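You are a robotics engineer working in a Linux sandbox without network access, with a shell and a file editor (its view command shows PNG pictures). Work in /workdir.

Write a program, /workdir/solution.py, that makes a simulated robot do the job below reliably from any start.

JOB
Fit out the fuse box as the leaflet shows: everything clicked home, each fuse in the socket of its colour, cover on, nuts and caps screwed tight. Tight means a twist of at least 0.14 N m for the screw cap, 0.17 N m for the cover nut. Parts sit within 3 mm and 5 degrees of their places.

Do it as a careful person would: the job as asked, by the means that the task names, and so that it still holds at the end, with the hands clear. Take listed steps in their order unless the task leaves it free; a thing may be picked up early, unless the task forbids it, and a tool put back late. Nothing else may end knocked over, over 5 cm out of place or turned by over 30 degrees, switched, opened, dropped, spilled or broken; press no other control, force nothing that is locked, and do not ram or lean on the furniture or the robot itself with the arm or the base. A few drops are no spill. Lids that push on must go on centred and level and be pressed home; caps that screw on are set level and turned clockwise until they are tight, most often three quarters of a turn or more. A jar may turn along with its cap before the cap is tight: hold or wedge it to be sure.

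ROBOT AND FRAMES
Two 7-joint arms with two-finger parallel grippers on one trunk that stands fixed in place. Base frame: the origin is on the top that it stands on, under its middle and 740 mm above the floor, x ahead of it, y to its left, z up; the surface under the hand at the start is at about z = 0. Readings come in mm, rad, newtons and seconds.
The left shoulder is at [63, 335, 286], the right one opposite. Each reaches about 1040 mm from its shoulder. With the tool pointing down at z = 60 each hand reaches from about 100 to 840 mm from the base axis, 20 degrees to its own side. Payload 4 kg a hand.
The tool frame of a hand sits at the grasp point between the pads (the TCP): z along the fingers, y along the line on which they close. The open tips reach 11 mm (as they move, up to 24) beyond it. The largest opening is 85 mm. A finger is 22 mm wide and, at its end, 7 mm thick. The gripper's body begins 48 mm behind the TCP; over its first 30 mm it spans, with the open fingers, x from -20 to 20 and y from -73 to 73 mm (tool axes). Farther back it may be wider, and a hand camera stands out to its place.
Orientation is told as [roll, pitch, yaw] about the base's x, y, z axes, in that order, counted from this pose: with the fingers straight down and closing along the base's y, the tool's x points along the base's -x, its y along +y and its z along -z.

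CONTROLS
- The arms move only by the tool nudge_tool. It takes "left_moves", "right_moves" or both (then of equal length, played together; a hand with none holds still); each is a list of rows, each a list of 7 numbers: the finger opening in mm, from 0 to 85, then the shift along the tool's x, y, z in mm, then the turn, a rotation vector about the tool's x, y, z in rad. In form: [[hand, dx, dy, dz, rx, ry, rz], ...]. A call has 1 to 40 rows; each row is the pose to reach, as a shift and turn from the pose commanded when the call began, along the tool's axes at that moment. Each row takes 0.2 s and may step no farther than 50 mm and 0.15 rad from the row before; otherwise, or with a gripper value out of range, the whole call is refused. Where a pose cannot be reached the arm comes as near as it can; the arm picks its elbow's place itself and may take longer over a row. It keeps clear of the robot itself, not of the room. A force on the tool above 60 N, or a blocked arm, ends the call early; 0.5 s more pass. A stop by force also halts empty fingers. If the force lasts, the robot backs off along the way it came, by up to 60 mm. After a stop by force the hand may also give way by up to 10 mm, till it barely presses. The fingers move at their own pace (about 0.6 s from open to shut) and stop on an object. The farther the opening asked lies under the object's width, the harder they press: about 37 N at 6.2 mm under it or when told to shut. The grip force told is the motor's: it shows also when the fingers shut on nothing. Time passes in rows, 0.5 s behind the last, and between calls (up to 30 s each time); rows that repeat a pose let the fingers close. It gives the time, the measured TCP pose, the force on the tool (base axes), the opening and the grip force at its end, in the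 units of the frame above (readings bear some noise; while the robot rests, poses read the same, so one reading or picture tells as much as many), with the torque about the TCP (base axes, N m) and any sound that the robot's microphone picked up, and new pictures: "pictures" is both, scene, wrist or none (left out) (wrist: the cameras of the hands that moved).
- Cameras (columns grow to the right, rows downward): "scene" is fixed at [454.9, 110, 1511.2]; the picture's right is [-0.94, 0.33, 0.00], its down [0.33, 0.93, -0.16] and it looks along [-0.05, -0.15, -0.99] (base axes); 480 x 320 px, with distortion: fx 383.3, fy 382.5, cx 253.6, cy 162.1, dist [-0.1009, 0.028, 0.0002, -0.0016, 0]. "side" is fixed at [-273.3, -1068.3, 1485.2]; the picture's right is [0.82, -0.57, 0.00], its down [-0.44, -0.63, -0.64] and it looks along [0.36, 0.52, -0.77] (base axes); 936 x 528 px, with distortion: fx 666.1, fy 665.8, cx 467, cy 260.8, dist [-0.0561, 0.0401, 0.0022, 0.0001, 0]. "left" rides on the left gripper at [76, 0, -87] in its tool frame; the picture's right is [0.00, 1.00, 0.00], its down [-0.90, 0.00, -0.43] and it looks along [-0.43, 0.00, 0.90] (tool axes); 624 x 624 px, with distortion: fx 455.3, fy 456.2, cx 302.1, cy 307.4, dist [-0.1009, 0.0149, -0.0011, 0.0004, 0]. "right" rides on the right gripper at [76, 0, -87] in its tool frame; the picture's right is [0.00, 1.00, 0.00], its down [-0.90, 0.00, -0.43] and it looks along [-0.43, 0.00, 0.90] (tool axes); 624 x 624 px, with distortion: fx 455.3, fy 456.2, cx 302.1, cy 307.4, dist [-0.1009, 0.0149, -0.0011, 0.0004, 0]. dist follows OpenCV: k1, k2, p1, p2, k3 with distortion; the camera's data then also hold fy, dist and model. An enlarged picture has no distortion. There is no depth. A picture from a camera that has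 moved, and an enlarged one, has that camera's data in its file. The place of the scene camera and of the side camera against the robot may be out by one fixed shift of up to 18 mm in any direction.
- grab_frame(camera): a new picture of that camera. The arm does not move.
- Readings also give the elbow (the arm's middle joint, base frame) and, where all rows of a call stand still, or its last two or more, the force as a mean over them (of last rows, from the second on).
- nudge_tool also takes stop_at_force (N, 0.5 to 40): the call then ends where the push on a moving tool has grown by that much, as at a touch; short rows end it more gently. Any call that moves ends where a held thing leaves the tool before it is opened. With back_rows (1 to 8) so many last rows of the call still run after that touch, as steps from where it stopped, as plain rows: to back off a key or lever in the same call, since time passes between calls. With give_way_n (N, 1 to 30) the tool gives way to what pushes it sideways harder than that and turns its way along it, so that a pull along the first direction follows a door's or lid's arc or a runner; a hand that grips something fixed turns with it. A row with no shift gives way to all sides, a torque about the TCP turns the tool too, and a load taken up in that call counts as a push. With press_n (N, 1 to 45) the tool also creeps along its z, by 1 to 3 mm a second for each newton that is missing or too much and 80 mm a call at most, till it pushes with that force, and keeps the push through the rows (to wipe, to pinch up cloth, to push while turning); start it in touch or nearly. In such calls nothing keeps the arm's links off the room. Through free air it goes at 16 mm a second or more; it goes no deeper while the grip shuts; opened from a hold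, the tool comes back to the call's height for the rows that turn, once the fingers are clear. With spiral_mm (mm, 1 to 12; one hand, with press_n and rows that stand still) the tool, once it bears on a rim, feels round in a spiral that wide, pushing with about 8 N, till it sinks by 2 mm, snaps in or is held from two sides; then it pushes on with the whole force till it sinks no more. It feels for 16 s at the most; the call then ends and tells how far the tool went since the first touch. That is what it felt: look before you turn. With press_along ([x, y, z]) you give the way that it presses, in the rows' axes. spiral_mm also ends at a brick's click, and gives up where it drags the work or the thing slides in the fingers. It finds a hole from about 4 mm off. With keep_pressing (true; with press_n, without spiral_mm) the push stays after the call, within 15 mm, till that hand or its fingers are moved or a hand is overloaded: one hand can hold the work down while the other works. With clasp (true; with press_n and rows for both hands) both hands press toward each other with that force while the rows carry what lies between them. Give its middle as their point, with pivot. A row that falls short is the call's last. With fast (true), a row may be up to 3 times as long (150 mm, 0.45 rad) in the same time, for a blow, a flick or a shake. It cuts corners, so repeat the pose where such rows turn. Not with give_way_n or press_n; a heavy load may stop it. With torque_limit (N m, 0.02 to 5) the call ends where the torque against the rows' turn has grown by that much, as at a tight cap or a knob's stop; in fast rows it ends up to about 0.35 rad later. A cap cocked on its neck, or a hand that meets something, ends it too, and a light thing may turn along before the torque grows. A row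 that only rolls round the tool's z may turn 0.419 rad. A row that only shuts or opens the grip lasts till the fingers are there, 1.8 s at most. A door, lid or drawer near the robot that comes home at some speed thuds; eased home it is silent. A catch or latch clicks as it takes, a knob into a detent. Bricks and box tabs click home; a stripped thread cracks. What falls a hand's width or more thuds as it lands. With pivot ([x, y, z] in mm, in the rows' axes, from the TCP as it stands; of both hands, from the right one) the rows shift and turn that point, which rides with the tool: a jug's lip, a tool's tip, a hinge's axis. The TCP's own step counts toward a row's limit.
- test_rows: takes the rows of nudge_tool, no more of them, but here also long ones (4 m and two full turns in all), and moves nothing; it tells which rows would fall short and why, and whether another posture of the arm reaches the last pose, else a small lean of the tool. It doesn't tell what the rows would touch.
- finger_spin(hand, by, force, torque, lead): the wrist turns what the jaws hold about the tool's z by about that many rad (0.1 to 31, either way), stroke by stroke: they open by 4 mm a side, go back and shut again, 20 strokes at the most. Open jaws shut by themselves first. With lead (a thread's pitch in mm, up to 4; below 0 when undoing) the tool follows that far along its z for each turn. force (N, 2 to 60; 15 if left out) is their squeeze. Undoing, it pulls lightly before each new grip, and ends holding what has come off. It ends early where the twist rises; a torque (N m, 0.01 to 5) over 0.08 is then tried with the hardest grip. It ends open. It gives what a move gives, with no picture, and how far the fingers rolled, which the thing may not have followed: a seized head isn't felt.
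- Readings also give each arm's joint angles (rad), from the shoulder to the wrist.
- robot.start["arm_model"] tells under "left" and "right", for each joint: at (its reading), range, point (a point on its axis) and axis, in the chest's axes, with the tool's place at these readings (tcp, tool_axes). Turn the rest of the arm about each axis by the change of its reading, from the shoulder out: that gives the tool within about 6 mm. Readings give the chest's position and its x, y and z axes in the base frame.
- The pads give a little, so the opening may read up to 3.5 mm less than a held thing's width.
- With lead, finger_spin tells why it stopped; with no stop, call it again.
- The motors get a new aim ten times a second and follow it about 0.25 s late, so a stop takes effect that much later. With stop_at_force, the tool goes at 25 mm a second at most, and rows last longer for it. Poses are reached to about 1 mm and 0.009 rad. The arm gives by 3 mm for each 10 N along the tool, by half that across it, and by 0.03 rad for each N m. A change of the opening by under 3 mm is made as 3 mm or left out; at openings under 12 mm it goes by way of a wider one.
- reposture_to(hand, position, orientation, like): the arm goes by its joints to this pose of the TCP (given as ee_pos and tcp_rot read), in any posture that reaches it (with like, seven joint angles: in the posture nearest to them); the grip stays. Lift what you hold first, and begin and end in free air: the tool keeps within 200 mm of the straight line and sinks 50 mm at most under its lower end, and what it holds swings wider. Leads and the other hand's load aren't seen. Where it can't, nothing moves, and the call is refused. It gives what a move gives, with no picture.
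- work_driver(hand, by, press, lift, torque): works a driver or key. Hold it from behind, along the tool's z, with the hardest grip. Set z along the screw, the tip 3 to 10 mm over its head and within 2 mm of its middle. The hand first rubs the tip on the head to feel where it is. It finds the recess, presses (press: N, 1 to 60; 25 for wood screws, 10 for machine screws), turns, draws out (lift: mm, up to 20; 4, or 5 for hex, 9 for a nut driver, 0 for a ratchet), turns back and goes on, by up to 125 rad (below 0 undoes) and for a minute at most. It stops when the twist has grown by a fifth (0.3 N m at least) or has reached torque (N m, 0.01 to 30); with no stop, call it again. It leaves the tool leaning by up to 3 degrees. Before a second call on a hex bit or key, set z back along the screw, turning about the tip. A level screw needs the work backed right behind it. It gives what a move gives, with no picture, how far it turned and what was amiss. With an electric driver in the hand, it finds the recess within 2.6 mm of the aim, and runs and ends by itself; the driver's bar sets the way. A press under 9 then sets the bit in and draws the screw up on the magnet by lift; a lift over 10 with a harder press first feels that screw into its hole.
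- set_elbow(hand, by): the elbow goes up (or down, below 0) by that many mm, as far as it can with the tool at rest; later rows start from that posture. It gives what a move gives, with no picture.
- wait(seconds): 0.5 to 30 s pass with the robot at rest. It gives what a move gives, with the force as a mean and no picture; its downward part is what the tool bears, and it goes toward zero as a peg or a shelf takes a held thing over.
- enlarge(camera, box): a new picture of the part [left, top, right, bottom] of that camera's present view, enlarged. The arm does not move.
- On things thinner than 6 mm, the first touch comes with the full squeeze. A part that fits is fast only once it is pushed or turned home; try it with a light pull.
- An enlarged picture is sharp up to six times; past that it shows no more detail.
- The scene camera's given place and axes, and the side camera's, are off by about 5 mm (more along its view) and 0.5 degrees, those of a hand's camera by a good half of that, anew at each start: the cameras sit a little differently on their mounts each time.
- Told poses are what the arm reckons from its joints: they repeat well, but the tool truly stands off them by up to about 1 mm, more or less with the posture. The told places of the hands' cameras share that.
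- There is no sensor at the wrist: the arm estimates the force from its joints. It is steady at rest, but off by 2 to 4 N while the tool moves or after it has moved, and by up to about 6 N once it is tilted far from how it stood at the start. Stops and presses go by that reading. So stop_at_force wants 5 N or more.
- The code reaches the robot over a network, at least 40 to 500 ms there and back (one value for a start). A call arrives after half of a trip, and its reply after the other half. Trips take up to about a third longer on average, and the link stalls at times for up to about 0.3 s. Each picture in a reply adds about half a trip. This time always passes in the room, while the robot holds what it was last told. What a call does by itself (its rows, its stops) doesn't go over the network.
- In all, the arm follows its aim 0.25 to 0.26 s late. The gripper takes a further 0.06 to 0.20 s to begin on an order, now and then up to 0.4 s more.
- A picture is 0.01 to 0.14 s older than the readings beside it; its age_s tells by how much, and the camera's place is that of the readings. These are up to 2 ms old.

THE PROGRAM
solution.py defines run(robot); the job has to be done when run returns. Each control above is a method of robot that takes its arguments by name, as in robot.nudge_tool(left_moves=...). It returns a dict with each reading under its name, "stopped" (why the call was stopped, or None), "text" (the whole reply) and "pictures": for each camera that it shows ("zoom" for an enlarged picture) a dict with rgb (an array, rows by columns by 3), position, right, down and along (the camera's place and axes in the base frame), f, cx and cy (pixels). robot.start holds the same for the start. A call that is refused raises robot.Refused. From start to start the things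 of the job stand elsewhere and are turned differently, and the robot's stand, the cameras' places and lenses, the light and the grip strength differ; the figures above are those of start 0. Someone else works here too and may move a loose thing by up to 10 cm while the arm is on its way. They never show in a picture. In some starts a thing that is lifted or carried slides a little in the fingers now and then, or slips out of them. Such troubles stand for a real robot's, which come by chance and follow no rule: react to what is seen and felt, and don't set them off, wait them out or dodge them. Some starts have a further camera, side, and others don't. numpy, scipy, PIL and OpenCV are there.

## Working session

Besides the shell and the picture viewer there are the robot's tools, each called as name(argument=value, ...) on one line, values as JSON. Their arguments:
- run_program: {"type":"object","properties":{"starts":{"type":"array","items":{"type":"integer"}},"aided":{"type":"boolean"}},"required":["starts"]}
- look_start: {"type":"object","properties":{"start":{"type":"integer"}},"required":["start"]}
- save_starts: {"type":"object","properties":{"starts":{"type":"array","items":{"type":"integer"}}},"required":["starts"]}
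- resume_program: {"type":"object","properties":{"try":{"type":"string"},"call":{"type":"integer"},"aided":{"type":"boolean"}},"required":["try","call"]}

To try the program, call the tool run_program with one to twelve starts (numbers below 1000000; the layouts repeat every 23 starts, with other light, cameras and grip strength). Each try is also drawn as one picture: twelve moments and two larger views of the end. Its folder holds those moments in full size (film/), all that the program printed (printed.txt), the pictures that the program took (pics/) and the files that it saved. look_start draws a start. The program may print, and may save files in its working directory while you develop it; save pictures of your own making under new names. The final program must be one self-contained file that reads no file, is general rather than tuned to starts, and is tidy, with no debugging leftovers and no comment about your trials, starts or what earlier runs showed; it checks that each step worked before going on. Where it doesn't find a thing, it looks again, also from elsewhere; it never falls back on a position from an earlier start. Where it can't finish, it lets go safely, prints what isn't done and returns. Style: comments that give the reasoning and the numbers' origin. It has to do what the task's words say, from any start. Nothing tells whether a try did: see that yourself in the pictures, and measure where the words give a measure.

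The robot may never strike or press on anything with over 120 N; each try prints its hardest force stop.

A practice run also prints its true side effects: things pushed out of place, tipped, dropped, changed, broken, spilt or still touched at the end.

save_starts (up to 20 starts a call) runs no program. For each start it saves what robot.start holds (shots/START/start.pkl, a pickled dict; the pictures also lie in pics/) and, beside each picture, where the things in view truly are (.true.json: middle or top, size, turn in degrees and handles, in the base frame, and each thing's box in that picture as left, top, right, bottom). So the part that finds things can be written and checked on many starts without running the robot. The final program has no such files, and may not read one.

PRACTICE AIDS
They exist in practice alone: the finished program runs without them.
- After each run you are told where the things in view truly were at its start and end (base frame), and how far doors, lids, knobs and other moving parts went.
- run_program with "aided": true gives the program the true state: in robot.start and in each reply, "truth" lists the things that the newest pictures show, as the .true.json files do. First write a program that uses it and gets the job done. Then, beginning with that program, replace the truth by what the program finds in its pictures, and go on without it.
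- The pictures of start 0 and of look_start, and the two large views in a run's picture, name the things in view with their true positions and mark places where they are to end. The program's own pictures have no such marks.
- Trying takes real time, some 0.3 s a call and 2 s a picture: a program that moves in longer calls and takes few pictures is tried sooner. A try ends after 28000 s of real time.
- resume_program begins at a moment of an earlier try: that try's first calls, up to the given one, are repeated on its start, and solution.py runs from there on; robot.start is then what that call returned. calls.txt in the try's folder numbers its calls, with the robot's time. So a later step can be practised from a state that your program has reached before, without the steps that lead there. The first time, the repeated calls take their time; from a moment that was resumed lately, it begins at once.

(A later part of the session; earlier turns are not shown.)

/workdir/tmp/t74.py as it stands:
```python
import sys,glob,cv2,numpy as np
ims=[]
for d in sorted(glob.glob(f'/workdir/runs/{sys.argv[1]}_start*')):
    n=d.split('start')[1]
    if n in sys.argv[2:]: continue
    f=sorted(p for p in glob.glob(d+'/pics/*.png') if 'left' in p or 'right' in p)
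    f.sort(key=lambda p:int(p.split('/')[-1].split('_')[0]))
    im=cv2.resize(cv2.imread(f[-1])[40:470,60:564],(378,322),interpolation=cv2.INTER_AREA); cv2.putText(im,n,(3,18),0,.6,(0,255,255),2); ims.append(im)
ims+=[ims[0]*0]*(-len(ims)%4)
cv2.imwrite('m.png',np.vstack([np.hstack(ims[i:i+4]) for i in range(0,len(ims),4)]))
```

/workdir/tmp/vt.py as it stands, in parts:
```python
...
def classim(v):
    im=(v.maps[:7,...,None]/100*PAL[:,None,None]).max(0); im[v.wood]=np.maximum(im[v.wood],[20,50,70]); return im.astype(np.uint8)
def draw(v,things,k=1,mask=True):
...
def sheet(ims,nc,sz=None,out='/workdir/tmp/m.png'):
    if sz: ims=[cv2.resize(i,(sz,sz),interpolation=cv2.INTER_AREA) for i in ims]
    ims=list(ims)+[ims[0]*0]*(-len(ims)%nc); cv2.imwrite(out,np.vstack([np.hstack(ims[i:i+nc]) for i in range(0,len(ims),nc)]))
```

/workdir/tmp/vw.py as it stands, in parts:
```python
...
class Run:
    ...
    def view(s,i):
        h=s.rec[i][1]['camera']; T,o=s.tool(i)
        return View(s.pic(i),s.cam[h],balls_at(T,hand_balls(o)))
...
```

View /workdir/tmp/m.png

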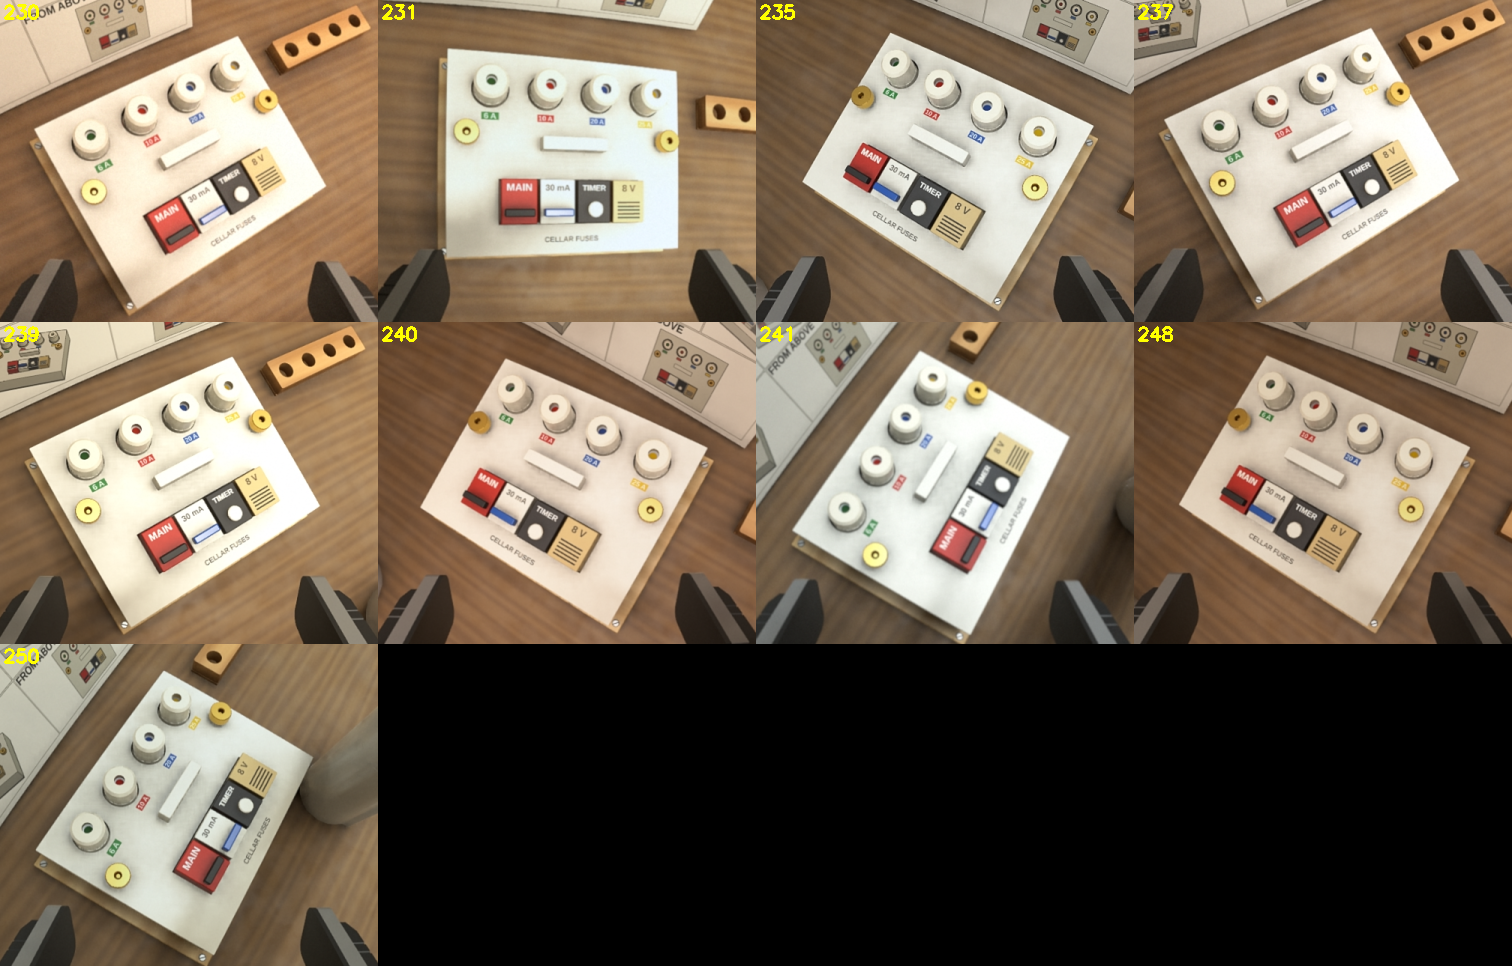

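run_program(starts=[243,1042,1075,1001,1021,1071,1084,1000,1034,1099])

```text
start 243: the program ran to its end; ended at 2447 s after 786 calls; force stops 0; side effects: none; picture: runs/034_start243/film.png
truly, at the start (base frame, mm): bottle fuse middle [211.0, -188.0, 25.0], turned 57.0 degrees; bottle fuse middle [540.0, -444.0, 25.0], turned -40.0 degrees; bottle fuse middle [169.0, -172.0, 25.0], turned 79.0 degrees; bottle fuse middle [265.0, -239.0, 25.0], turned 140.0 degrees; fuse box cover middle [470.0, 364.0, 35.0], turned -1.0 degrees; screw cap middle [175.0, -92.0, 17.0], turned -153.0 degrees; screw cap middle [517.0, -275.0, 17.0], turned -89.0 degrees; screw cap middle [510.0, -494.0, 17.0], turned -6.0 degrees; screw cap middle [157.0, -326.0, 17.0], turned -104.0 degrees; main switch middle [340.0, -345.0, 18.0], turned -53.0 degrees; earth-leakage breaker middle [337.0, -246.0, 18.0], turned 91.0 degrees; staircase timer middle [333.0, -496.0, 18.0], turned 99.0 degrees; bell transformer middle [602.0, -267.0, 18.0], turned 146.0 degrees; neutral bar middle [535.0, -361.0, 7.0], turned 45.0 degrees; earth bar middle [435.0, -485.0, 7.0], turned -131.0 degrees; cable grommet middle [220.0, 455.0, 13.0], turned -100.0 degrees
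truly, at the end (base frame, mm): bottle fuse middle [441.0, 102.0, 63.0], turned 56.0 degrees; bottle fuse middle [441.0, 44.0, 63.0], turned 6.0 degrees; bottle fuse middle [441.0, -15.0, 63.0], turned 79.0 degrees; bottle fuse middle [441.0, -73.0, 63.0], turned 141.0 degrees; fuse box cover middle [375.0, 14.0, 52.0], turned -90.0 degrees; screw cap middle [441.0, 102.0, 79.0], turned -133.0 degrees; screw cap middle [441.0, 44.0, 79.0], turned -8.0 degrees; screw cap middle [441.0, -14.0, 79.0], turned 61.0 degrees; screw cap middle [441.0, -72.0, 79.0], turned 21.0 degrees; main switch middle [325.0, 73.0, 57.0], turned -90.0 degrees; earth-leakage breaker middle [325.0, 34.0, 57.0], turned -90.0 degrees; staircase timer middle [325.0, -5.0, 55.0], turned -89.0 degrees; bell transformer middle [325.0, -44.0, 52.0], turned -90.0 degrees; neutral bar middle [325.0, 118.0, 30.0], turned -90.0 degrees; earth bar middle [325.0, -88.0, 30.0], turned -90.0 degrees; cable grommet middle [395.0, 15.0, 30.0], turned 30.0 degrees
786 END sim 2446 real 4135

start 1042: the program ran to its end; ended at 2240 s after 650 calls; force stops 0; side effects: none; picture: runs/034_start1042/film.png
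truly, at the start (base frame, mm): bottle fuse middle [512.0, -320.0, 25.0], turned -4.0 degrees; bottle fuse middle [205.0, -30.0, 25.0], turned 138.0 degrees; bottle fuse middle [392.0, -357.0, 25.0], turned -31.0 degrees; bottle fuse middle [164.0, -236.0, 25.0], turned -158.0 degrees; fuse box cover middle [428.0, 284.0, 35.0], turned -88.0 degrees; screw cap middle [491.0, -205.0, 17.0], turned -149.0 degrees; screw cap middle [464.0, -533.0, 17.0], turned 140.0 degrees; screw cap middle [536.0, -378.0, 17.0], turned -2.0 degrees; screw cap middle [580.0, -311.0, 17.0], turned -84.0 degrees; main switch middle [295.0, -376.0, 18.0], turned -70.0 degrees; earth-leakage breaker middle [290.0, -226.0, 38.0], turned -81.0 degrees; staircase timer middle [166.0, -456.0, 18.0], turned 51.0 degrees; bell transformer middle [367.0, -519.0, 18.0], turned 106.0 degrees; neutral bar middle [311.0, -283.0, 7.0], turned -84.0 degrees; earth bar middle [159.0, -170.0, 7.0], turned 70.0 degrees; cable grommet middle [218.0, 138.0, 13.0], turned -81.0 degrees
truly, at the end (base frame, mm): bottle fuse middle [441.0, 52.0, 63.0], turned 11.0 degrees; bottle fuse middle [441.0, -6.0, 63.0], turned 92.0 degrees; bottle fuse middle [441.0, -64.0, 63.0], turned -16.0 degrees; bottle fuse middle [441.0, -122.0, 63.0], turned -143.0 degrees; fuse box cover middle [375.0, -36.0, 52.0], turned -90.0 degrees; screw cap middle [441.0, 52.0, 79.0], turned -86.0 degrees; screw cap middle [441.0, -122.0, 79.0], turned -156.0 degrees; screw cap middle [441.0, -64.0, 79.0], turned 74.0 degrees; screw cap middle [441.0, -6.0, 79.0], turned -34.0 degrees; main switch middle [325.0, 23.0, 57.0], turned -90.0 degrees; earth-leakage breaker middle [325.0, -16.0, 57.0], turned -90.0 degrees; staircase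 timer middle [325.0, -55.0, 55.0], turned -90.0 degrees; bell transformer middle [325.0, -94.0, 52.0], turned -90.0 degrees; neutral bar middle [325.0, 68.0, 30.0], turned -90.0 degrees; cable grommet middle [395.0, 23.0, 30.0], turned -22.0 degrees; cable grommet middle [395.0, -93.0, 30.0], turned -179.0 degrees
650 END sim 2239 real 3538

start 1075: the program ran to its end; ended at 2198 s after 682 calls; force stops 0; side effects: none; picture: runs/034_start1075/film.png
truly, at the start (base frame, mm): bottle fuse middle [268.0, -141.0, 25.0], turned 103.0 degrees; bottle fuse middle [523.0, 27.0, 25.0], turned 169.0 degrees; bottle fuse middle [533.0, -90.0, 25.0], turned 137.0 degrees; bottle fuse middle [504.0, -40.0, 25.0], turned 150.0 degrees; fuse box cover middle [488.0, 558.0, 35.0], turned 152.0 degrees; screw cap middle [261.0, -40.0, 17.0], turned -7.0 degrees; screw cap middle [316.0, -322.0, 17.0], turned -112.0 degrees; screw cap middle [666.0, -120.0, 17.0], turned -87.0 degrees; screw cap middle [487.0, -266.0, 17.0], turned -5.0 degrees; main switch middle [367.0, -90.0, 18.0], turned -23.0 degrees; earth-leakage breaker middle [81.0, -162.0, 18.0], turned 98.0 degrees; staircase timer middle [604.0, -293.0, 18.0], turned 103.0 degrees; bell transformer middle [138.0, -20.0, 18.0], turned -133.0 degrees; neutral bar middle [218.0, -232.0, 7.0], turned 111.0 degrees; earth bar middle [349.0, -234.0, 7.0], turned -43.0 degrees; cable grommet middle [169.0, 332.0, 13.0], turned -14.0 degrees
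truly, at the end (base frame, mm): bottle fuse middle [441.0, 252.0, 63.0], turned 88.0 degrees; bottle fuse middle [441.0, 195.0, 63.0], turned -176.0 degrees; bottle fuse middle [441.0, 136.0, 63.0], turned 151.0 degrees; bottle fuse middle [441.0, 79.0, 63.0], turned 164.0 degrees; fuse box cover middle [375.0, 164.0, 52.0], turned -90.0 degrees; screw cap middle [441.0, 252.0, 79.0], turned 8.0 degrees; screw cap middle [441.0, 78.0, 79.0], turned -126.0 degrees; screw cap middle [441.0, 194.0, 79.0], turned -87.0 degrees; screw cap middle [441.0, 136.0, 79.0], turned 46.0 degrees; main switch middle [325.0, 223.0, 57.0], turned -90.0 degrees; earth-leakage breaker middle [325.0, 184.0, 57.0], turned -90.0 degrees; staircase timer middle [325.0, 145.0, 55.0], turned -90.0 degrees; bell transformer middle [325.0, 106.0, 52.0], turned -90.0 degrees; neutral bar middle [325.0, 268.0, 30.0], turned 90.0 degrees; earth bar middle [325.0, 62.0, 30.0], turned -90.0 degrees; cable grommet middle [395.0, 107.0, 30.0], turned 30.0 degrees
682 END sim 2198 real 3689

start 1001: the program ran to its end; ended at 2275 s after 704 calls; force stops 0; side effects: none; picture: runs/034_start1001/film.png
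truly, at the start (base frame, mm): bottle fuse middle [522.0, -267.0, 25.0], turned 153.0 degrees; bottle fuse middle [365.0, -345.0, 25.0], turned -89.0 degrees; bottle fuse middle [406.0, -532.0, 25.0], turned 28.0 degrees; bottle fuse middle [383.0, -393.0, 25.0], turned -38.0 degrees; fuse box cover middle [463.0, 426.0, 35.0], turned 20.0 degrees; screw cap middle [510.0, -95.0, 17.0], turned -58.0 degrees; screw cap middle [651.0, -244.0, 17.0], turned 69.0 degrees; screw cap middle [321.0, -259.0, 17.0], turned 72.0 degrees; screw cap middle [344.0, -515.0, 17.0], turned -15.0 degrees; main switch middle [594.0, -374.0, 18.0], turned -63.0 degrees; earth-leakage breaker middle [165.0, 15.0, 18.0], turned -156.0 degrees; staircase timer middle [209.0, -339.0, 18.0], turned 20.0 degrees; bell transformer middle [286.0, -176.0, 18.0], turned -1.0 degrees; neutral bar middle [196.0, -80.0, 7.0], turned 165.0 degrees; earth bar middle [172.0, -170.0, 7.0], turned 109.0 degrees; cable grommet middle [101.0, 124.0, 13.0], turned -9.0 degrees
truly, at the end (base frame, mm): bottle fuse middle [441.0, 102.0, 63.0], turned 153.0 degrees; bottle fuse middle [441.0, 44.0, 63.0], turned -77.0 degrees; bottle fuse middle [440.0, -14.0, 63.0], turned 73.0 degrees; bottle fuse middle [441.0, -72.0, 63.0], turned -8.0 degrees; fuse box cover middle [375.0, 14.0, 52.0], turned -90.0 degrees; screw cap middle [441.0, 102.0, 79.0], turned -38.0 degrees; screw cap middle [441.0, -14.0, 79.0], turned 89.0 degrees; screw cap middle [441.0, 44.0, 79.0], turned 93.0 degrees; screw cap middle [441.0, -72.0, 79.0], turned 4.0 degrees; main switch middle [325.0, 73.0, 57.0], turned -90.0 degrees; earth-leakage breaker middle [325.0, 34.0, 57.0], turned -90.0 degrees; staircase timer middle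 [325.0, -5.0, 55.0], turned -90.0 degrees; bell transformer middle [325.0, -44.0, 52.0], turned -89.0 degrees; earth bar middle [325.0, -88.0, 30.0], turned 90.0 degrees; cable grommet middle [395.0, -43.0, 30.0], turned 6.0 degrees; cable grommet middle [395.0, 15.0, 30.0], turned 74.0 degrees
704 END sim 2275 real 3774

start 1021: the program ran to its end; ended at 2036 s after 664 calls; force stops 0; side effects: none; picture: runs/034_start1021/film.png
truly, at the start (base frame, mm): bottle fuse middle [183.0, -173.0, 25.0], turned -180.0 degrees; bottle fuse middle [165.0, -296.0, 25.0], turned -102.0 degrees; bottle fuse middle [132.0, -385.0, 25.0], turned 113.0 degrees; bottle fuse middle [604.0, -421.0, 25.0], turned 166.0 degrees; fuse box cover middle [383.0, 277.0, 35.0], turned -11.0 degrees; screw cap middle [364.0, -493.0, 17.0], turned 92.0 degrees; screw cap middle [668.0, -478.0, 17.0], turned 132.0 degrees; screw cap middle [362.0, -313.0, 17.0], turned 25.0 degrees; screw cap middle [203.0, -478.0, 17.0], turned 47.0 degrees; main switch middle [653.0, -614.0, 18.0], turned 104.0 degrees; earth-leakage breaker middle [257.0, -388.0, 18.0], turned -11.0 degrees; staircase timer middle [491.0, -629.0, 18.0], turned 42.0 degrees; bell transformer middle [234.0, -664.0, 18.0], turned -13.0 degrees; neutral bar middle [383.0, -597.0, 7.0], turned 79.0 degrees; earth bar middle [365.0, -420.0, 7.0], turned -142.0 degrees; cable grommet middle [253.0, 107.0, 13.0], turned 6.0 degrees
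truly, at the end (base frame, mm): bottle fuse middle [441.0, -48.0, 63.0], turned -164.0 degrees; bottle fuse middle [441.0, -106.0, 63.0], turned -116.0 degrees; bottle fuse middle [441.0, -165.0, 63.0], turned 83.0 degrees; bottle fuse middle [441.0, -222.0, 63.0], turned 166.0 degrees; fuse box cover middle [375.0, -135.0, 52.0], turned -90.0 degrees; screw cap middle [441.0, -106.0, 79.0], turned 156.0 degrees; screw cap middle [441.0, -164.0, 79.0], turned 180.0 degrees; screw cap middle [441.0, -48.0, 79.0], turned 58.0 degrees; screw cap middle [441.0, -222.0, 79.0], turned 139.0 degrees; main switch middle [325.0, -77.0, 57.0], turned -90.0 degrees; earth-leakage breaker middle [325.0, -116.0, 57.0], turned -90.0 degrees; staircase timer middle [325.0, -155.0, 55.0], turned -90.0 degrees; bell transformer middle [325.0, -194.0, 52.0], turned -90.0 degrees; neutral bar middle [325.0, -32.0, 30.0], turned -90.0 degrees; earth bar middle [325.0, -238.0, 30.0], turned -90.0 degrees; cable grommet middle [395.0, -135.0, 30.0], turned 7.0 degrees
664 END sim 2036 real 3354

start 1071: the program ran to its end; ended at 2275 s after 705 calls; force stops 0; side effects: none; picture: runs/034_start1071/film.png
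truly, at the start (base frame, mm): bottle fuse middle [211.0, -188.0, 25.0], turned 57.0 degrees; bottle fuse middle [540.0, -444.0, 25.0], turned -40.0 degrees; bottle fuse middle [169.0, -172.0, 25.0], turned 79.0 degrees; bottle fuse middle [265.0, -239.0, 25.0], turned 140.0 degrees; fuse box cover middle [470.0, 364.0, 35.0], turned -1.0 degrees; screw cap middle [175.0, -92.0, 17.0], turned -153.0 degrees; screw cap middle [517.0, -275.0, 17.0], turned -89.0 degrees; screw cap middle [510.0, -494.0, 17.0], turned -6.0 degrees; screw cap middle [157.0, -326.0, 17.0], turned -104.0 degrees; main switch middle [340.0, -345.0, 18.0], turned -53.0 degrees; earth-leakage breaker middle [337.0, -246.0, 18.0], turned 91.0 degrees; staircase timer middle [333.0, -496.0, 18.0], turned 99.0 degrees; bell transformer middle [602.0, -267.0, 18.0], turned 146.0 degrees; neutral bar middle [535.0, -361.0, 7.0], turned 45.0 degrees; earth bar middle [435.0, -485.0, 7.0], turned -131.0 degrees; cable grommet middle [220.0, 455.0, 13.0], turned -100.0 degrees
truly, at the end (base frame, mm): bottle fuse middle [441.0, 102.0, 63.0], turned 58.0 degrees; bottle fuse middle [442.0, 44.0, 63.0], turned 5.0 degrees; bottle fuse middle [441.0, -14.0, 63.0], turned 80.0 degrees; bottle fuse middle [441.0, -72.0, 63.0], turned 141.0 degrees; fuse box cover middle [375.0, 14.0, 52.0], turned -90.0 degrees; screw cap middle [441.0, 102.0, 79.0], turned -150.0 degrees; screw cap middle [441.0, 44.0, 79.0], turned -85.0 degrees; screw cap middle [441.0, -14.0, 79.0], turned 59.0 degrees; screw cap middle [441.0, -72.0, 79.0], turned -41.0 degrees; main switch middle [325.0, 73.0, 57.0], turned -90.0 degrees; earth-leakage breaker middle [325.0, 34.0, 57.0], turned -90.0 degrees; staircase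 timer middle [325.0, -5.0, 55.0], turned -90.0 degrees; bell transformer middle [325.0, -44.0, 52.0], turned -90.0 degrees; neutral bar middle [325.0, 118.0, 30.0], turned -90.0 degrees; earth bar middle [325.0, -88.0, 30.0], turned -90.0 degrees; cable grommet middle [395.0, -43.0, 30.0], turned -10.0 degrees
705 END sim 2275 real 3712

start 1084: the program ran to its end; ended at 2300 s after 691 calls; force stops 0; side effects: none; picture: runs/034_start1084/film.png
truly, at the start (base frame, mm): bottle fuse middle [629.0, -225.0, 25.0], turned -33.0 degrees; bottle fuse middle [533.0, -223.0, 25.0], turned 78.0 degrees; bottle fuse middle [279.0, -244.0, 25.0], turned -42.0 degrees; bottle fuse middle [215.0, -10.0, 25.0], turned -14.0 degrees; fuse box cover middle [462.0, 406.0, 35.0], turned -178.0 degrees; screw cap middle [386.0, -127.0, 17.0], turned 94.0 degrees; screw cap middle [365.0, -200.0, 17.0], turned 12.0 degrees; screw cap middle [280.0, -441.0, 17.0], turned 32.0 degrees; screw cap middle [610.0, -430.0, 17.0], turned -76.0 degrees; main switch middle [181.0, -260.0, 18.0], turned -129.0 degrees; earth-leakage breaker middle [303.0, -135.0, 38.0], turned -73.0 degrees; staircase timer middle [365.0, -321.0, 18.0], turned -95.0 degrees; bell transformer middle [100.0, -137.0, 18.0], turned -19.0 degrees; neutral bar middle [426.0, -428.0, 7.0], turned -137.0 degrees; earth bar middle [528.0, -305.0, 7.0], turned 163.0 degrees; cable grommet middle [267.0, 245.0, 13.0], turned -110.0 degrees
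truly, at the end (base frame, mm): bottle fuse middle [441.0, 152.0, 63.0], turned -5.0 degrees; bottle fuse middle [441.0, 94.0, 63.0], turned 93.0 degrees; bottle fuse middle [441.0, 36.0, 63.0], turned -42.0 degrees; bottle fuse middle [441.0, -22.0, 63.0], turned -14.0 degrees; fuse box cover middle [376.0, 65.0, 52.0], turned -90.0 degrees; screw cap middle [441.0, 152.0, 79.0], turned 71.0 degrees; screw cap middle [441.0, 94.0, 79.0], turned 93.0 degrees; screw cap middle [441.0, 36.0, 79.0], turned 22.0 degrees; screw cap middle [441.0, -22.0, 79.0], turned -26.0 degrees; main switch middle [325.0, 123.0, 57.0], turned -90.0 degrees; earth-leakage breaker middle [325.0, 85.0, 57.0], turned -90.0 degrees; staircase timer middle [325.0, 46.0, 55.0], turned -90.0 degrees; bell transformer middle [325.0, 7.0, 52.0], turned -90.0 degrees; neutral bar middle [325.0, 168.0, 30.0], turned 90.0 degrees; earth bar middle [325.0, -38.0, 30.0], turned 89.0 degrees; cable grommet middle [395.0, 123.0, 30.0], turned -169.0 degrees
691 END sim 2300 real 3880

start 1000: the program ran to its end; ended at 2095 s after 680 calls; force stops 0; side effects: none; picture: runs/034_start1000/film.png
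truly, at the start (base frame, mm): bottle fuse middle [473.0, -294.0, 25.0], turned 5.0 degrees; bottle fuse middle [537.0, -505.0, 25.0], turned -170.0 degrees; bottle fuse middle [653.0, -515.0, 25.0], turned 175.0 degrees; bottle fuse middle [476.0, -143.0, 25.0], turned -114.0 degrees; fuse box cover middle [371.0, 140.0, 35.0], turned -83.0 degrees; screw cap middle [600.0, -436.0, 17.0], turned 142.0 degrees; screw cap middle [596.0, -591.0, 17.0], turned -129.0 degrees; screw cap middle [160.0, -256.0, 17.0], turned -130.0 degrees; screw cap middle [460.0, -687.0, 17.0], turned 148.0 degrees; main switch middle [306.0, -670.0, 18.0], turned -120.0 degrees; earth-leakage breaker middle [59.0, -448.0, 18.0], turned -90.0 degrees; staircase timer middle [109.0, -629.0, 18.0], turned 1.0 degrees; bell transformer middle [294.0, -545.0, 18.0], turned 129.0 degrees; neutral bar middle [268.0, -434.0, 7.0], turned 174.0 degrees; earth bar middle [186.0, -360.0, 7.0], turned 36.0 degrees; cable grommet middle [202.0, 187.0, 13.0], turned -142.0 degrees
truly, at the end (base frame, mm): bottle fuse middle [391.0, -98.0, 63.0], turned 50.0 degrees; bottle fuse middle [391.0, -156.0, 63.0], turned -170.0 degrees; bottle fuse middle [391.0, -215.0, 63.0], turned 160.0 degrees; bottle fuse middle [391.0, -272.0, 63.0], turned -144.0 degrees; fuse box cover middle [325.0, -185.0, 52.0], turned -90.0 degrees; screw cap middle [391.0, -156.0, 79.0], turned 145.0 degrees; screw cap middle [391.0, -214.0, 79.0], turned -82.0 degrees; screw cap middle [391.0, -98.0, 79.0], turned -85.0 degrees; screw cap middle [391.0, -272.0, 79.0], turned -162.0 degrees; main switch middle [275.0, -127.0, 57.0], turned -90.0 degrees; earth-leakage breaker middle [275.0, -166.0, 57.0], turned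 -90.0 degrees; staircase timer middle [275.0, -205.0, 55.0], turned -90.0 degrees; bell transformer middle [275.0, -244.0, 52.0], turned -90.0 degrees; neutral bar middle [275.0, -82.0, 30.0], turned 90.0 degrees; earth bar middle [275.0, -288.0, 30.0], turned 90.0 degrees; cable grommet middle [345.0, -127.0, 30.0], turned -100.0 degrees
680 END sim 2095 real 3551

start 1034: the program ran to its end; ended at 2301 s after 729 calls; force stops 0; side effects: none; picture: runs/034_start1034/film.png
truly, at the start (base frame, mm): bottle fuse middle [510.0, 86.0, 25.0], turned -40.0 degrees; bottle fuse middle [211.0, 75.0, 25.0], turned -56.0 degrees; bottle fuse middle [182.0, -208.0, 25.0], turned 78.0 degrees; bottle fuse middle [505.0, 154.0, 25.0], turned -106.0 degrees; fuse box cover middle [415.0, 502.0, 35.0], turned -99.0 degrees; screw cap middle [175.0, -143.0, 17.0], turned -175.0 degrees; screw cap middle [656.0, -95.0, 17.0], turned -127.0 degrees; screw cap middle [537.0, -266.0, 17.0], turned -122.0 degrees; screw cap middle [464.0, -356.0, 17.0], turned 42.0 degrees; main switch middle [338.0, -247.0, 18.0], turned -105.0 degrees; earth-leakage breaker middle [309.0, -123.0, 18.0], turned -86.0 degrees; staircase timer middle [631.0, -312.0, 18.0], turned 95.0 degrees; bell transformer middle [152.0, -26.0, 18.0], turned -129.0 degrees; neutral bar middle [565.0, -127.0, 7.0], turned -171.0 degrees; earth bar middle [184.0, 158.0, 7.0], turned -131.0 degrees; cable grommet middle [251.0, 695.0, 13.0], turned -42.0 degrees
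truly, at the end (base frame, mm): bottle fuse middle [441.0, 252.0, 63.0], turned 5.0 degrees; bottle fuse middle [441.0, 194.0, 63.0], turned -41.0 degrees; bottle fuse middle [441.0, 135.0, 63.0], turned 137.0 degrees; bottle fuse middle [441.0, 78.0, 63.0], turned -121.0 degrees; fuse box cover middle [375.0, 165.0, 52.0], turned -90.0 degrees; screw cap middle [441.0, 252.0, 79.0], turned -152.0 degrees; screw cap middle [441.0, 194.0, 79.0], turned -122.0 degrees; screw cap middle [441.0, 136.0, 79.0], turned -72.0 degrees; screw cap middle [441.0, 78.0, 79.0], turned 70.0 degrees; main switch middle [325.0, 223.0, 57.0], turned -90.0 degrees; earth-leakage breaker middle [325.0, 184.0, 57.0], turned -90.0 degrees; staircase timer middle [325.0, 145.0, 55.0], turned -90.0 degrees; bell transformer middle [325.0, 106.0, 52.0], turned -90.0 degrees; neutral bar middle [325.0, 268.0, 30.0], turned 90.0 degrees; earth bar middle [325.0, 62.0, 30.0], turned -90.0 degrees; cable grommet middle [395.0, 107.0, 30.0], turned 139.0 degrees
729 END sim 2301 real 4072

start 1099: the program ran to its end; ended at 2549 s after 769 calls; force stops 0; side effects: none; picture: runs/034_start1099/film.png
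truly, at the start (base frame, mm): bottle fuse middle [381.0, -25.0, 25.0], turned 98.0 degrees; bottle fuse middle [170.0, -269.0, 25.0], turned 52.0 degrees; bottle fuse middle [333.0, -234.0, 25.0], turned -75.0 degrees; bottle fuse middle [223.0, -6.0, 25.0], turned 112.0 degrees; fuse box cover middle [414.0, 462.0, 35.0], turned -95.0 degrees; screw cap middle [525.0, -120.0, 17.0], turned -106.0 degrees; screw cap middle [589.0, -152.0, 17.0], turned 170.0 degrees; screw cap middle [628.0, -88.0, 17.0], turned 77.0 degrees; screw cap middle [498.0, -272.0, 17.0], turned 93.0 degrees; main switch middle [337.0, -112.0, 18.0], turned -168.0 degrees; earth-leakage breaker middle [164.0, 63.0, 18.0], turned 88.0 degrees; staircase timer middle [600.0, -301.0, 18.0], turned -35.0 degrees; bell transformer middle [128.0, -150.0, 18.0], turned -40.0 degrees; neutral bar middle [277.0, -213.0, 7.0], turned -26.0 degrees; earth bar middle [343.0, -385.0, 7.0], turned -121.0 degrees; cable grommet middle [188.0, 326.0, 13.0], turned -134.0 degrees
truly, at the end (base frame, mm): bottle fuse middle [441.0, 252.0, 63.0], turned 53.0 degrees; bottle fuse middle [441.0, 194.0, 63.0], turned 157.0 degrees; bottle fuse middle [442.0, 136.0, 63.0], turned -13.0 degrees; bottle fuse middle [441.0, 78.0, 63.0], turned 127.0 degrees; fuse box cover middle [375.0, 165.0, 52.0], turned -90.0 degrees; screw cap middle [441.0, 252.0, 79.0], turned -72.0 degrees; screw cap middle [441.0, 136.0, 79.0], turned -139.0 degrees; screw cap middle [441.0, 194.0, 79.0], turned 127.0 degrees; screw cap middle [441.0, 78.0, 79.0], turned 157.0 degrees; main switch middle [325.0, 223.0, 57.0], turned -90.0 degrees; earth-leakage breaker middle [325.0, 185.0, 57.0], turned -90.0 degrees; staircase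 timer middle [325.0, 146.0, 55.0], turned -90.0 degrees; bell transformer middle [325.0, 107.0, 52.0], turned -90.0 degrees; neutral bar middle [325.0, 268.0, 30.0], turned -90.0 degrees; earth bar middle [325.0, 62.0, 30.0], turned 90.0 degrees; cable grommet middle [395.0, 165.0, 30.0], turned -74.0 degrees
769 END sim 2549 real 4423
```

```bash
cd /workdir/tmp; python t74.py 034; cd ../runs; for d in 034_*; do echo $d $(grep -o 'rolled [0-9.]* of' $d/log.txt | cut -d' ' -f2 | tr '\n' ' ') '|' $(grep -o 'check.*support [0-9.]*' $d/log.txt | awk '{print $NF}' | sort -n | head -2 | tr '\n' ' ') felt $(grep -c felt $d/log.txt) tight $(grep -c 'rose to the torque.*None$' $d/log.txt); grep 'PRINT\|!!\|refused\|SURVEY\|crown' $d/log.txt | grep -v 'sank and\|twist at\|END sim' | cut -c1-190; done
```

```text
034_start1000 14.1 29.8 37.7 15.9 31.8 38.1 17.5 18.7 17.3 18.5 13.8 18.5 14.0 18.7 | 0.52 0.55 felt 0 tight 6
  49  188.3 SURVEY 20 missing [] colours (1, 0, 2, 3) least q 0.58
 170  398.1    crown touched 1.3
 171  400.6    crown pressed -0.1 [-6.  14.7 41.8] True
034_start1001 17.1 32.8 38.0 15.5 31.2 37.8 15.0 18.4 13.6 18.3 14.7 18.5 14.1 18.4 | 0.61 0.62 felt 0 tight 6
  41  159.4 SURVEY 20 missing [] colours (1, 0, 2, 3) least q 0.57
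 132  348.2 PRINT earth bar: the earth bar has been moved
 324  831.5    !! reposture_to stopped (right hand): the held thing left the tool; the commanded pose is now the measured one thud
 324  831.5 PRINT timer: the timer slipped out of the fingers
034_start1021 13.6 29.3 38.1 14.0 29.7 38.0 14.0 18.7 13.6 18.8 13.8 18.5 14.5 18.7 | 0.47 0.54 felt 0 tight 6
  41  171.1 SURVEY 20 missing [] colours (1, 0, 2, 3) least q 0.65
034_start1034 18.0 34.0 37.9 13.6 29.3 38.1 14.3 18.6 16.4 18.9 13.3 18.6 13.4 18.8 | 0.46 0.46 felt 0 tight 6
  55  238.2 SURVEY 21 missing [] colours (1, 0, 2, 3) least q 0.38
  81  298.4 PRINT grommet: the grommet has been moved
 100  335.0 PRINT grommet: the grommet isn't where it was
 293  746.9 PRINT earth-leakage breaker: the earth-leakage breaker isn't where it was
 476 1139.7 PRINT blue fuse: the blue fuse isn't where it was
 609 1696.5 PRINT cap: the cap isn't where it was
 681 2014.2 PRINT cap: the cap isn't where it was
034_start1042 14.3 30.0 38.3 15.4 31.1 38.0 16.1 18.6 17.5 18.7 14.3 18.6 13.8 18.3 | 0.49 0.55 felt 0 tight 6
  45  191.3 SURVEY 20 missing [] colours (1, 0, 2, 3) least q 0.62
 329  863.2    refused: it found no way there; nothing moved
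034_start1071 13.8 29.5 37.8 14.0 29.7 38.0 13.6 18.3 17.6 18.9 13.6 18.8 13.6 18.3 | 0.51 0.53 felt 0 tight 6
  47  193.9 SURVEY 20 missing [] colours (1, 0, 2, 3) least q 0.45
 109  316.3 PRINT grommet: the right hand fell short of its aim (None)
 157  412.6    refused: it found no way there; nothing moved
034_start1075 15.9 31.6 38.1 18.0 34.2 38.0 13.8 18.5 13.8 18.5 14.1 18.4 13.6 18.3 | 0.49 0.51 felt 0 tight 6
  22   54.2    refused: it found no way there; nothing moved
  44  143.2 SURVEY 20 missing [] colours (1, 0, 2, 3) least q 0.66
034_start1084 17.3 32.8 38.0 14.5 30.2 38.1 13.3 18.4 15.0 18.4 14.5 18.7 13.6 18.3 | 0.54 0.62 felt 0 tight 6
  44  188.2 SURVEY 20 missing [] colours (1, 0, 2, 3) least q 0.61
 429 1063.1    refused: it found no way there; nothing moved
 591 1815.1 PRINT cap: the cap has been moved
034_start1099 16.8 32.5 38.1 18.0 34.2 38.0 14.0 18.7 14.3 18.6 14.3 18.8 14.7 18.9 | 0.43 0.43 felt 0 tight 6
  39  172.6 SURVEY 20 missing [] colours (1, 0, 2, 3) least q 0.56
  49  205.3    !! reposture_to stopped (right hand): the held thing left the tool; the commanded pose is now the measured one thud
  49  205.3 PRINT grommet: the grommet slipped out of the fingers
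 183  521.8    refused: it found no way there; nothing moved
 370  967.4    !! nudge_tool stopped in row 4 (right hand): the held thing left the tool; the commanded pose is now the measured one None
 370  967.4 PRINT timer: the timer slipped out of the fingers
 413 1093.5    !! nudge_tool stopped in row 4 (right hand): the held thing left the tool; the commanded pose is now the measured one None
 413 1093.5 PRINT timer: the timer slipped out of the fingers
034_start243 13.8 29.5 38.3 14.0 29.7 38.0 14.0 18.7 17.6 18.9 14.7 18.5 14.1 18.4 | 0.49 0.53 felt 1 tight 6
  46  185.8 SURVEY 20 missing [] colours (1, 0, 2, 3) least q 0.63
 124  313.8 PRINT grommet: the grommet has been moved
 165  394.4    refused: it found no way there; nothing moved
 257  597.1    !! nudge_tool stopped in row 4 (right hand): the held thing left the tool; the commanded pose is now the measured one None
 257  597.1 PRINT main switch: the main switch slipped out of the fingers
 429 1099.4    refused: it found no way there; nothing moved
 430 1099.4    refused: it found no way there; nothing moved
 431 1099.4    refused: it found no way there; nothing moved
 433 1101.4    refused: it found no way there; nothing moved
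 434 1101.4    refused: it found no way there; nothing moved
 434 1101.4 PRINT bell transformer: the right arm finds no clear way
 435 1101.4    refused: it found no way there; nothing moved
 436 1101.4    refused: it found no way there; nothing moved
 666 1939.1 PRINT cap: the cap isn't where it was
 669 1947.5 PRINT cap: the cap isn't where it was
 722 2131.1 PRINT cap: the cap isn't where it was
 725 2138.6 PRINT cap: the cap isn't where it was
```

View /workdir/tmp/m.png

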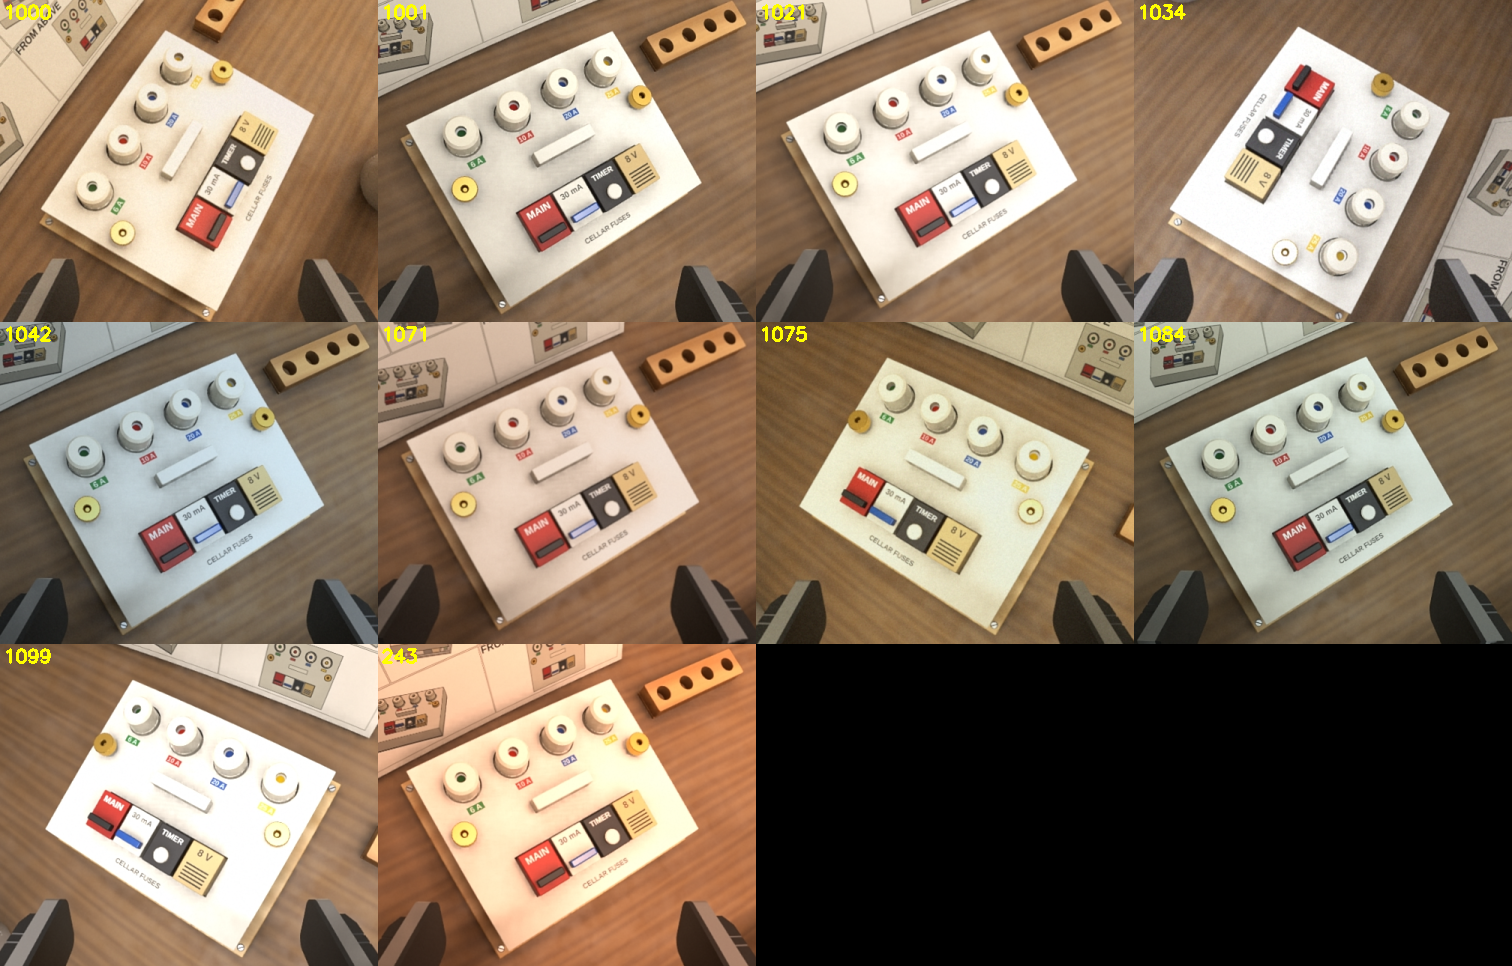

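```bash
cd /workdir/runs; grep -B2 -A2 "isn't where" 034_start1034/log.txt | cut -c1-150; echo; sed -n '/^ 66[0-9] /p;/^ 67[0-4] /p' 034_start243/log.txt | cut -c1-150; echo; grep -B4 -A4 "fell short" 034_start1071/log.txt | cut -c1-150; cd ../tmp; python rec.py 034_start1071 104 112 | cut -c1-170; python rec.py 034_start243 426 440 | cut -c1-150
```

```text
  96  326.5   plan left final lean 0 0 opening 41.0  cost 7.5 3.4
  99  335.0    close look None
 100  335.0 PRINT grommet: the grommet isn't where it was
 107  350.6    found grommet [224. 362.  13.] up 1.0 quality 0.86 ['grommet']
 107  350.6   plan right final lean 0 0 opening 41.0  cost 5.1 3.6
--
 292  746.9    close look (array([-0.,  0., -0.]), 'up -0.0 quality 0.07', 4, '')
 293  746.9    found earth-leakage breaker [ 313. -129.   18.] up -0.0 quality 0.50 ['earth-leakage breaker']
 293  746.9 PRINT earth-leakage breaker: the earth-leakage breaker isn't where it was
 295  775.3   plan right [ 300. -100.    0.] lean 60 30 opening 61.0  cost 20.6 15.4
 298  779.6    close look (array([-0.5, -0.2, -0. ]), 'up -0.0 quality 0.47', 2, '')
--
 475 1139.7    close look (array([0.2, 0.1, 0. ]), 'up 1.0 quality 0.04', 4, '')
 476 1139.7    found blue fuse [ 181. -210.   25.] up 1.0 quality 0.75 ['blue fuse']
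 476 1139.7 PRINT blue fuse: the blue fuse isn't where it was
 476 1139.7   plan left final lean 0 0 opening 37.0  cost 2.2 4.3
 478 1147.5    close look (array([ 0.1,  0.2, -0. ]), 'up 1.0 quality 0.73', 2, '')
--
 606 1690.2   plan left final lean 0 0 opening 50.0  cost 5.6 6.1
 608 1696.5    close look (array([0.7, 1.1, 0. ]), 'up 1.0 quality 0.32', 4, '')
 609 1696.5 PRINT cap: the cap isn't where it was
 613 1708.2    fallen cap None
 615 1713.2    found cap [ 175. -144.   17.] up 1.0 quality 0.66 ['cap']
--
 680 2014.2    close look (array([0., 0., 0.]), 'up 1.0 quality 0.06', 4, '')
 681 2014.2    found cap [ 542. -266.   17.] up 1.0 quality 0.78 ['cap']
 681 2014.2 PRINT cap: the cap isn't where it was
 681 2014.2   plan right final lean 0 0 opening 50.0  cost 4.8 6.7
 683 2033.6    close look (array([-0.2, -0. ,  0. ]), 'up 1.0 quality 0.72', 2, '')

 660 1928.2    check [ 0.2  0.1 -0.4] 0.000 support 0.62 ['0.98', '0.98']
 660 1928.2 STEP cap real 3341 cpu 408 MB 314
 660 1928.2   plan right final lean 0 0 opening 50.0  cost 4.3 4.4
 665 1939.1    close look (array([-1.2, -0.1, -0. ]), 'up 1.0 quality 0.00', 3, '')
 666 1939.1    found cap [ 516. -275.   17.] up 1.0 quality 0.52 ['cap']
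 666 1939.1 PRINT cap: the cap isn't where it was
 666 1939.1   plan right final lean 0 0 opening 50.0  cost 2.4 5.5
 668 1947.5    close look (array([ 0.3, -0.1,  0. ]), 'up 1.0 quality 0.05', 2, '')
 669 1947.5 PRINT cap: the cap isn't where it was

 100  298.1    pressed 16.9 [ 1.3 -0.6] [-2.8 -6.8 32.1] True
 107  310.2    check [-0.5  0.7  0.3] 0.000 support 0.58 ['1.00', '1.00']
 107  310.2 STEP grommet real 815 cpu 131 MB 294
 107  310.2   plan right [100. 120.   0.] lean 30 30 opening 41.0  cost 13.6 22.7
 109  316.3 PRINT grommet: the right hand fell short of its aim (None)
 110  317.6   plan right [100. 120.   0.] lean 15 15 opening 41.0  cost 11.6 22.2
 112  322.0    close look (array([-0.2,  0.2,  0. ]), 'up 1.0 quality 0.53', 2, '')
 114  332.4    shown 1.00 of 1.00
 114  332.4    last look [-0.6 -0.3  0. ] 0.000 support 0.55
104 nudge right {'right_moves': '1 rows last [85.0, 0.0, 0.0, 0.0, 0.0, 0.0, 0.0]'} 
      t 306.5 pos [415.3, 22.6, 336.1] rot [-0.128, 0.229, -1.088] F [0.7, 1.1, 0.8] open 85.0 0.1 | None None
105 grab_frame right
106 repos right {'position': [415.7, -120.35, 303.66], 'orientation': [0.16, 0.66, -0.96]} 
      t 310.2 pos [415.7, -120.6, 304.0] rot [0.155, 0.658, -0.956] F [2.0, 1.4, 0.0] open 85.0 0.1 | None None
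107 grab_frame right
108 repos right {'position': [253.36, 398.25, 150.0], 'orientation': [0.0, 0.52, -1.05]} 
      t 315.4 pos [253.4, 398.4, 149.7] rot [0.0, 0.524, -1.047] F [0.3, 2.4, -0.8] open 85.0 0.1 | None None
109 nudge right {'right_moves': '1 rows last [85.0, -13.57, -0.0, 23.5, 0.0, -0.0, 0.0]'} 
      t 316.3 pos [253.4, 399.3, 126.1] rot [0.003, 0.529, -1.046] F [1.1, 1.7, 1.2] open 85.0 0.2 | None None
110 nudge right {'right_moves': '3 rows last [85.0, 0.0, 0.0, -90.0, -0.0, 0.0, -0.0]'} 
      t 317.6 pos [276.3, 359.4, 200.3] rot [0.0, 0.525, -1.049] F [0.5, 0.6, -2.4] open 85.0 0.0 | None None
111 repos right {'position': [220.65, 420.65, 133.58], 'orientation': [0.0, 0.26, -1.57]} 
      t 322.0 pos [220.9, 421.3, 133.9] rot [-0.002, 0.264, -1.571] F [1.6, 0.5, -0.6] open 85.0 0.1 | None None
112 grab_frame right
426 nudge right {'right_moves': '1 rows last [0.0, 0.0, 0.0, 0.0, 0.0, 0.0, 0.0]'} 
      t 1096.0 pos [609.5, -322.7, 23.5] rot [-0.002, 0.786, 2.628] F [-0.3, -1.9, -2.2] open 44.8 34.9 | None None
427 nudge right {'right_moves': '4 rows last [0.0, 77.56, -0.51, -78.38, -0.0, 0.0, 0.0]'} 
      t 1097.4 pos [608.4, -322.4, 133.5] rot [-0.002, 0.782, 2.629] F [-0.6, -1.8, -3.9] open 44.8 35.1 | None None
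428 repos right {'position': [560.44, -246.41, 218.64], 'orientation': [-0.65, 0.35, 1.96]} 
      t 1099.4 pos [560.5, -246.4, 218.2] rot [-0.646, 0.347, 1.958] F [0.8, -1.8, -4.7] open 44.8 34.5 | None None
429 reposture_to right {'position': [634.24, -343.32, 179.65], 'orientation': [0.0, -0.79, 0.52]} REFUSED it found no way there; nothing moved
430 reposture_to right {'position': [686.17, -327.27, 237.96], 'orientation': [0.85, -0.55, -0.9]} REFUSED it found no way there; nothing moved
431 reposture_to right {'position': [607.85, -370.95, 206.88], 'orientation': [0.2, -0.81, 0.21]} REFUSED it found no way there; nothing moved
432 repos right {'position': [527.63, -230.73, 195.55], 'orientation': [-0.53, 0.43, 2.15]} 
      t 1101.4 pos [527.7, -231.5, 195.5] rot [-0.526, 0.424, 2.155] F [0.3, -1.9, -4.5] open 44.8 34.9 | None None
433 reposture_to right {'position': [634.24, -343.32, 179.65], 'orientation': [0.0, -0.79, 0.52]} REFUSED it found no way there; nothing moved
434 reposture_to right {'position': [591.72, -451.19, 224.16], 'orientation': [0.15, -0.84, -0.09]} REFUSED it found no way there; nothing moved
435 reposture_to right {'position': [404.7, -615.3, 179.65], 'orientation': [0.0, -0.79, -2.36]} REFUSED it found no way there; nothing moved
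436 reposture_to right {'position': [361.37, -483.09, 187.98], 'orientation': [-0.44, -0.64, -1.8]} REFUSED it found no way there; nothing moved
437 repos right {'position': [490.55, -334.32, 190.73], 'orientation': [-0.57, 0.34, 1.66]} 
      t 1103.8 pos [490.5, -334.0, 190.4] rot [-0.564, 0.339, 1.656] F [-0.5, -2.0, -4.0] open 44.8 34.8 | None None
438 repos right {'position': [404.7, -615.3, 179.65], 'orientation': [0.0, -0.79, -2.36]} 
      t 1115.1 pos [404.6, -615.4, 179.8] rot [-0.004, -0.784, -2.354] F [0.2, 1.2, -1.3] open 44.8 35.0 | None None
439 nudge right {'right_moves': '3 rows last [0.0, 63.64, 0.0, 63.64, 0.0, -0.0, -0.0]'} 
      t 1116.2 pos [405.6, -615.3, 89.9] rot [-0.002, -0.784, -2.352] F [0.6, 1.7, -0.4] open 44.8 34.6 | None None
440 nudge right {'right_moves': '9 rows last [0.0, 18.38, 0.0, 18.38, -0.0, 0.0, -0.0]', 'stop_at_force': 6} 
      t 1118.7 pos [404.2, -615.6, 69.7] rot [-0.004, -0.784, -2.352] F [0.9, 1.8, -0.6] open 44.8 34.6 | stopped in row 9 (right hand): the force on 
```

```bash
cd /workdir/tmp; cat > t75.py <<'EOF'
from vw import *
ims=[]
for run,calls in (('034_start243',(665,668,721)),('034_start1034',(292,475,680))):
    R=Run(run)
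    for c in calls:
        v=R.view(c); a,b=draw(v,[],1,False),classim(v)
        ims+=[a[150:470,150:470],b[150:470,150:470]]
sheet(ims,4)
EOF
python t75.py; sed -n '/^ 67[0-9] /p;/^ 72[0-9] /p' ../runs/034_start243/log.txt | cut -c1-150
```

```text
 676 1966.1    fallen cap None
 678 1971.2    found cap [ 518. -275.   17.] up 1.0 quality 0.88 ['cap']
 678 1971.2   plan right final lean 0 0 opening 50.0  cost 5.9 4.4
 721 2131.1    close look (array([-0.8, -0.8, -0.1]), 'up 1.0 quality 0.23', 2, '')
 722 2131.1    found cap [ 510. -494.   17.] up 1.0 quality 0.69 ['cap']
 722 2131.1 PRINT cap: the cap isn't where it was
 722 2131.1   plan right final lean 0 0 opening 50.0  cost 2.3 4.4
 724 2138.6    close look (array([0.1, 0.1, 0. ]), 'up 1.0 quality 0.30', 2, '')
 725 2138.6 PRINT cap: the cap isn't where it was
 729 2152.7    fallen cap None
```

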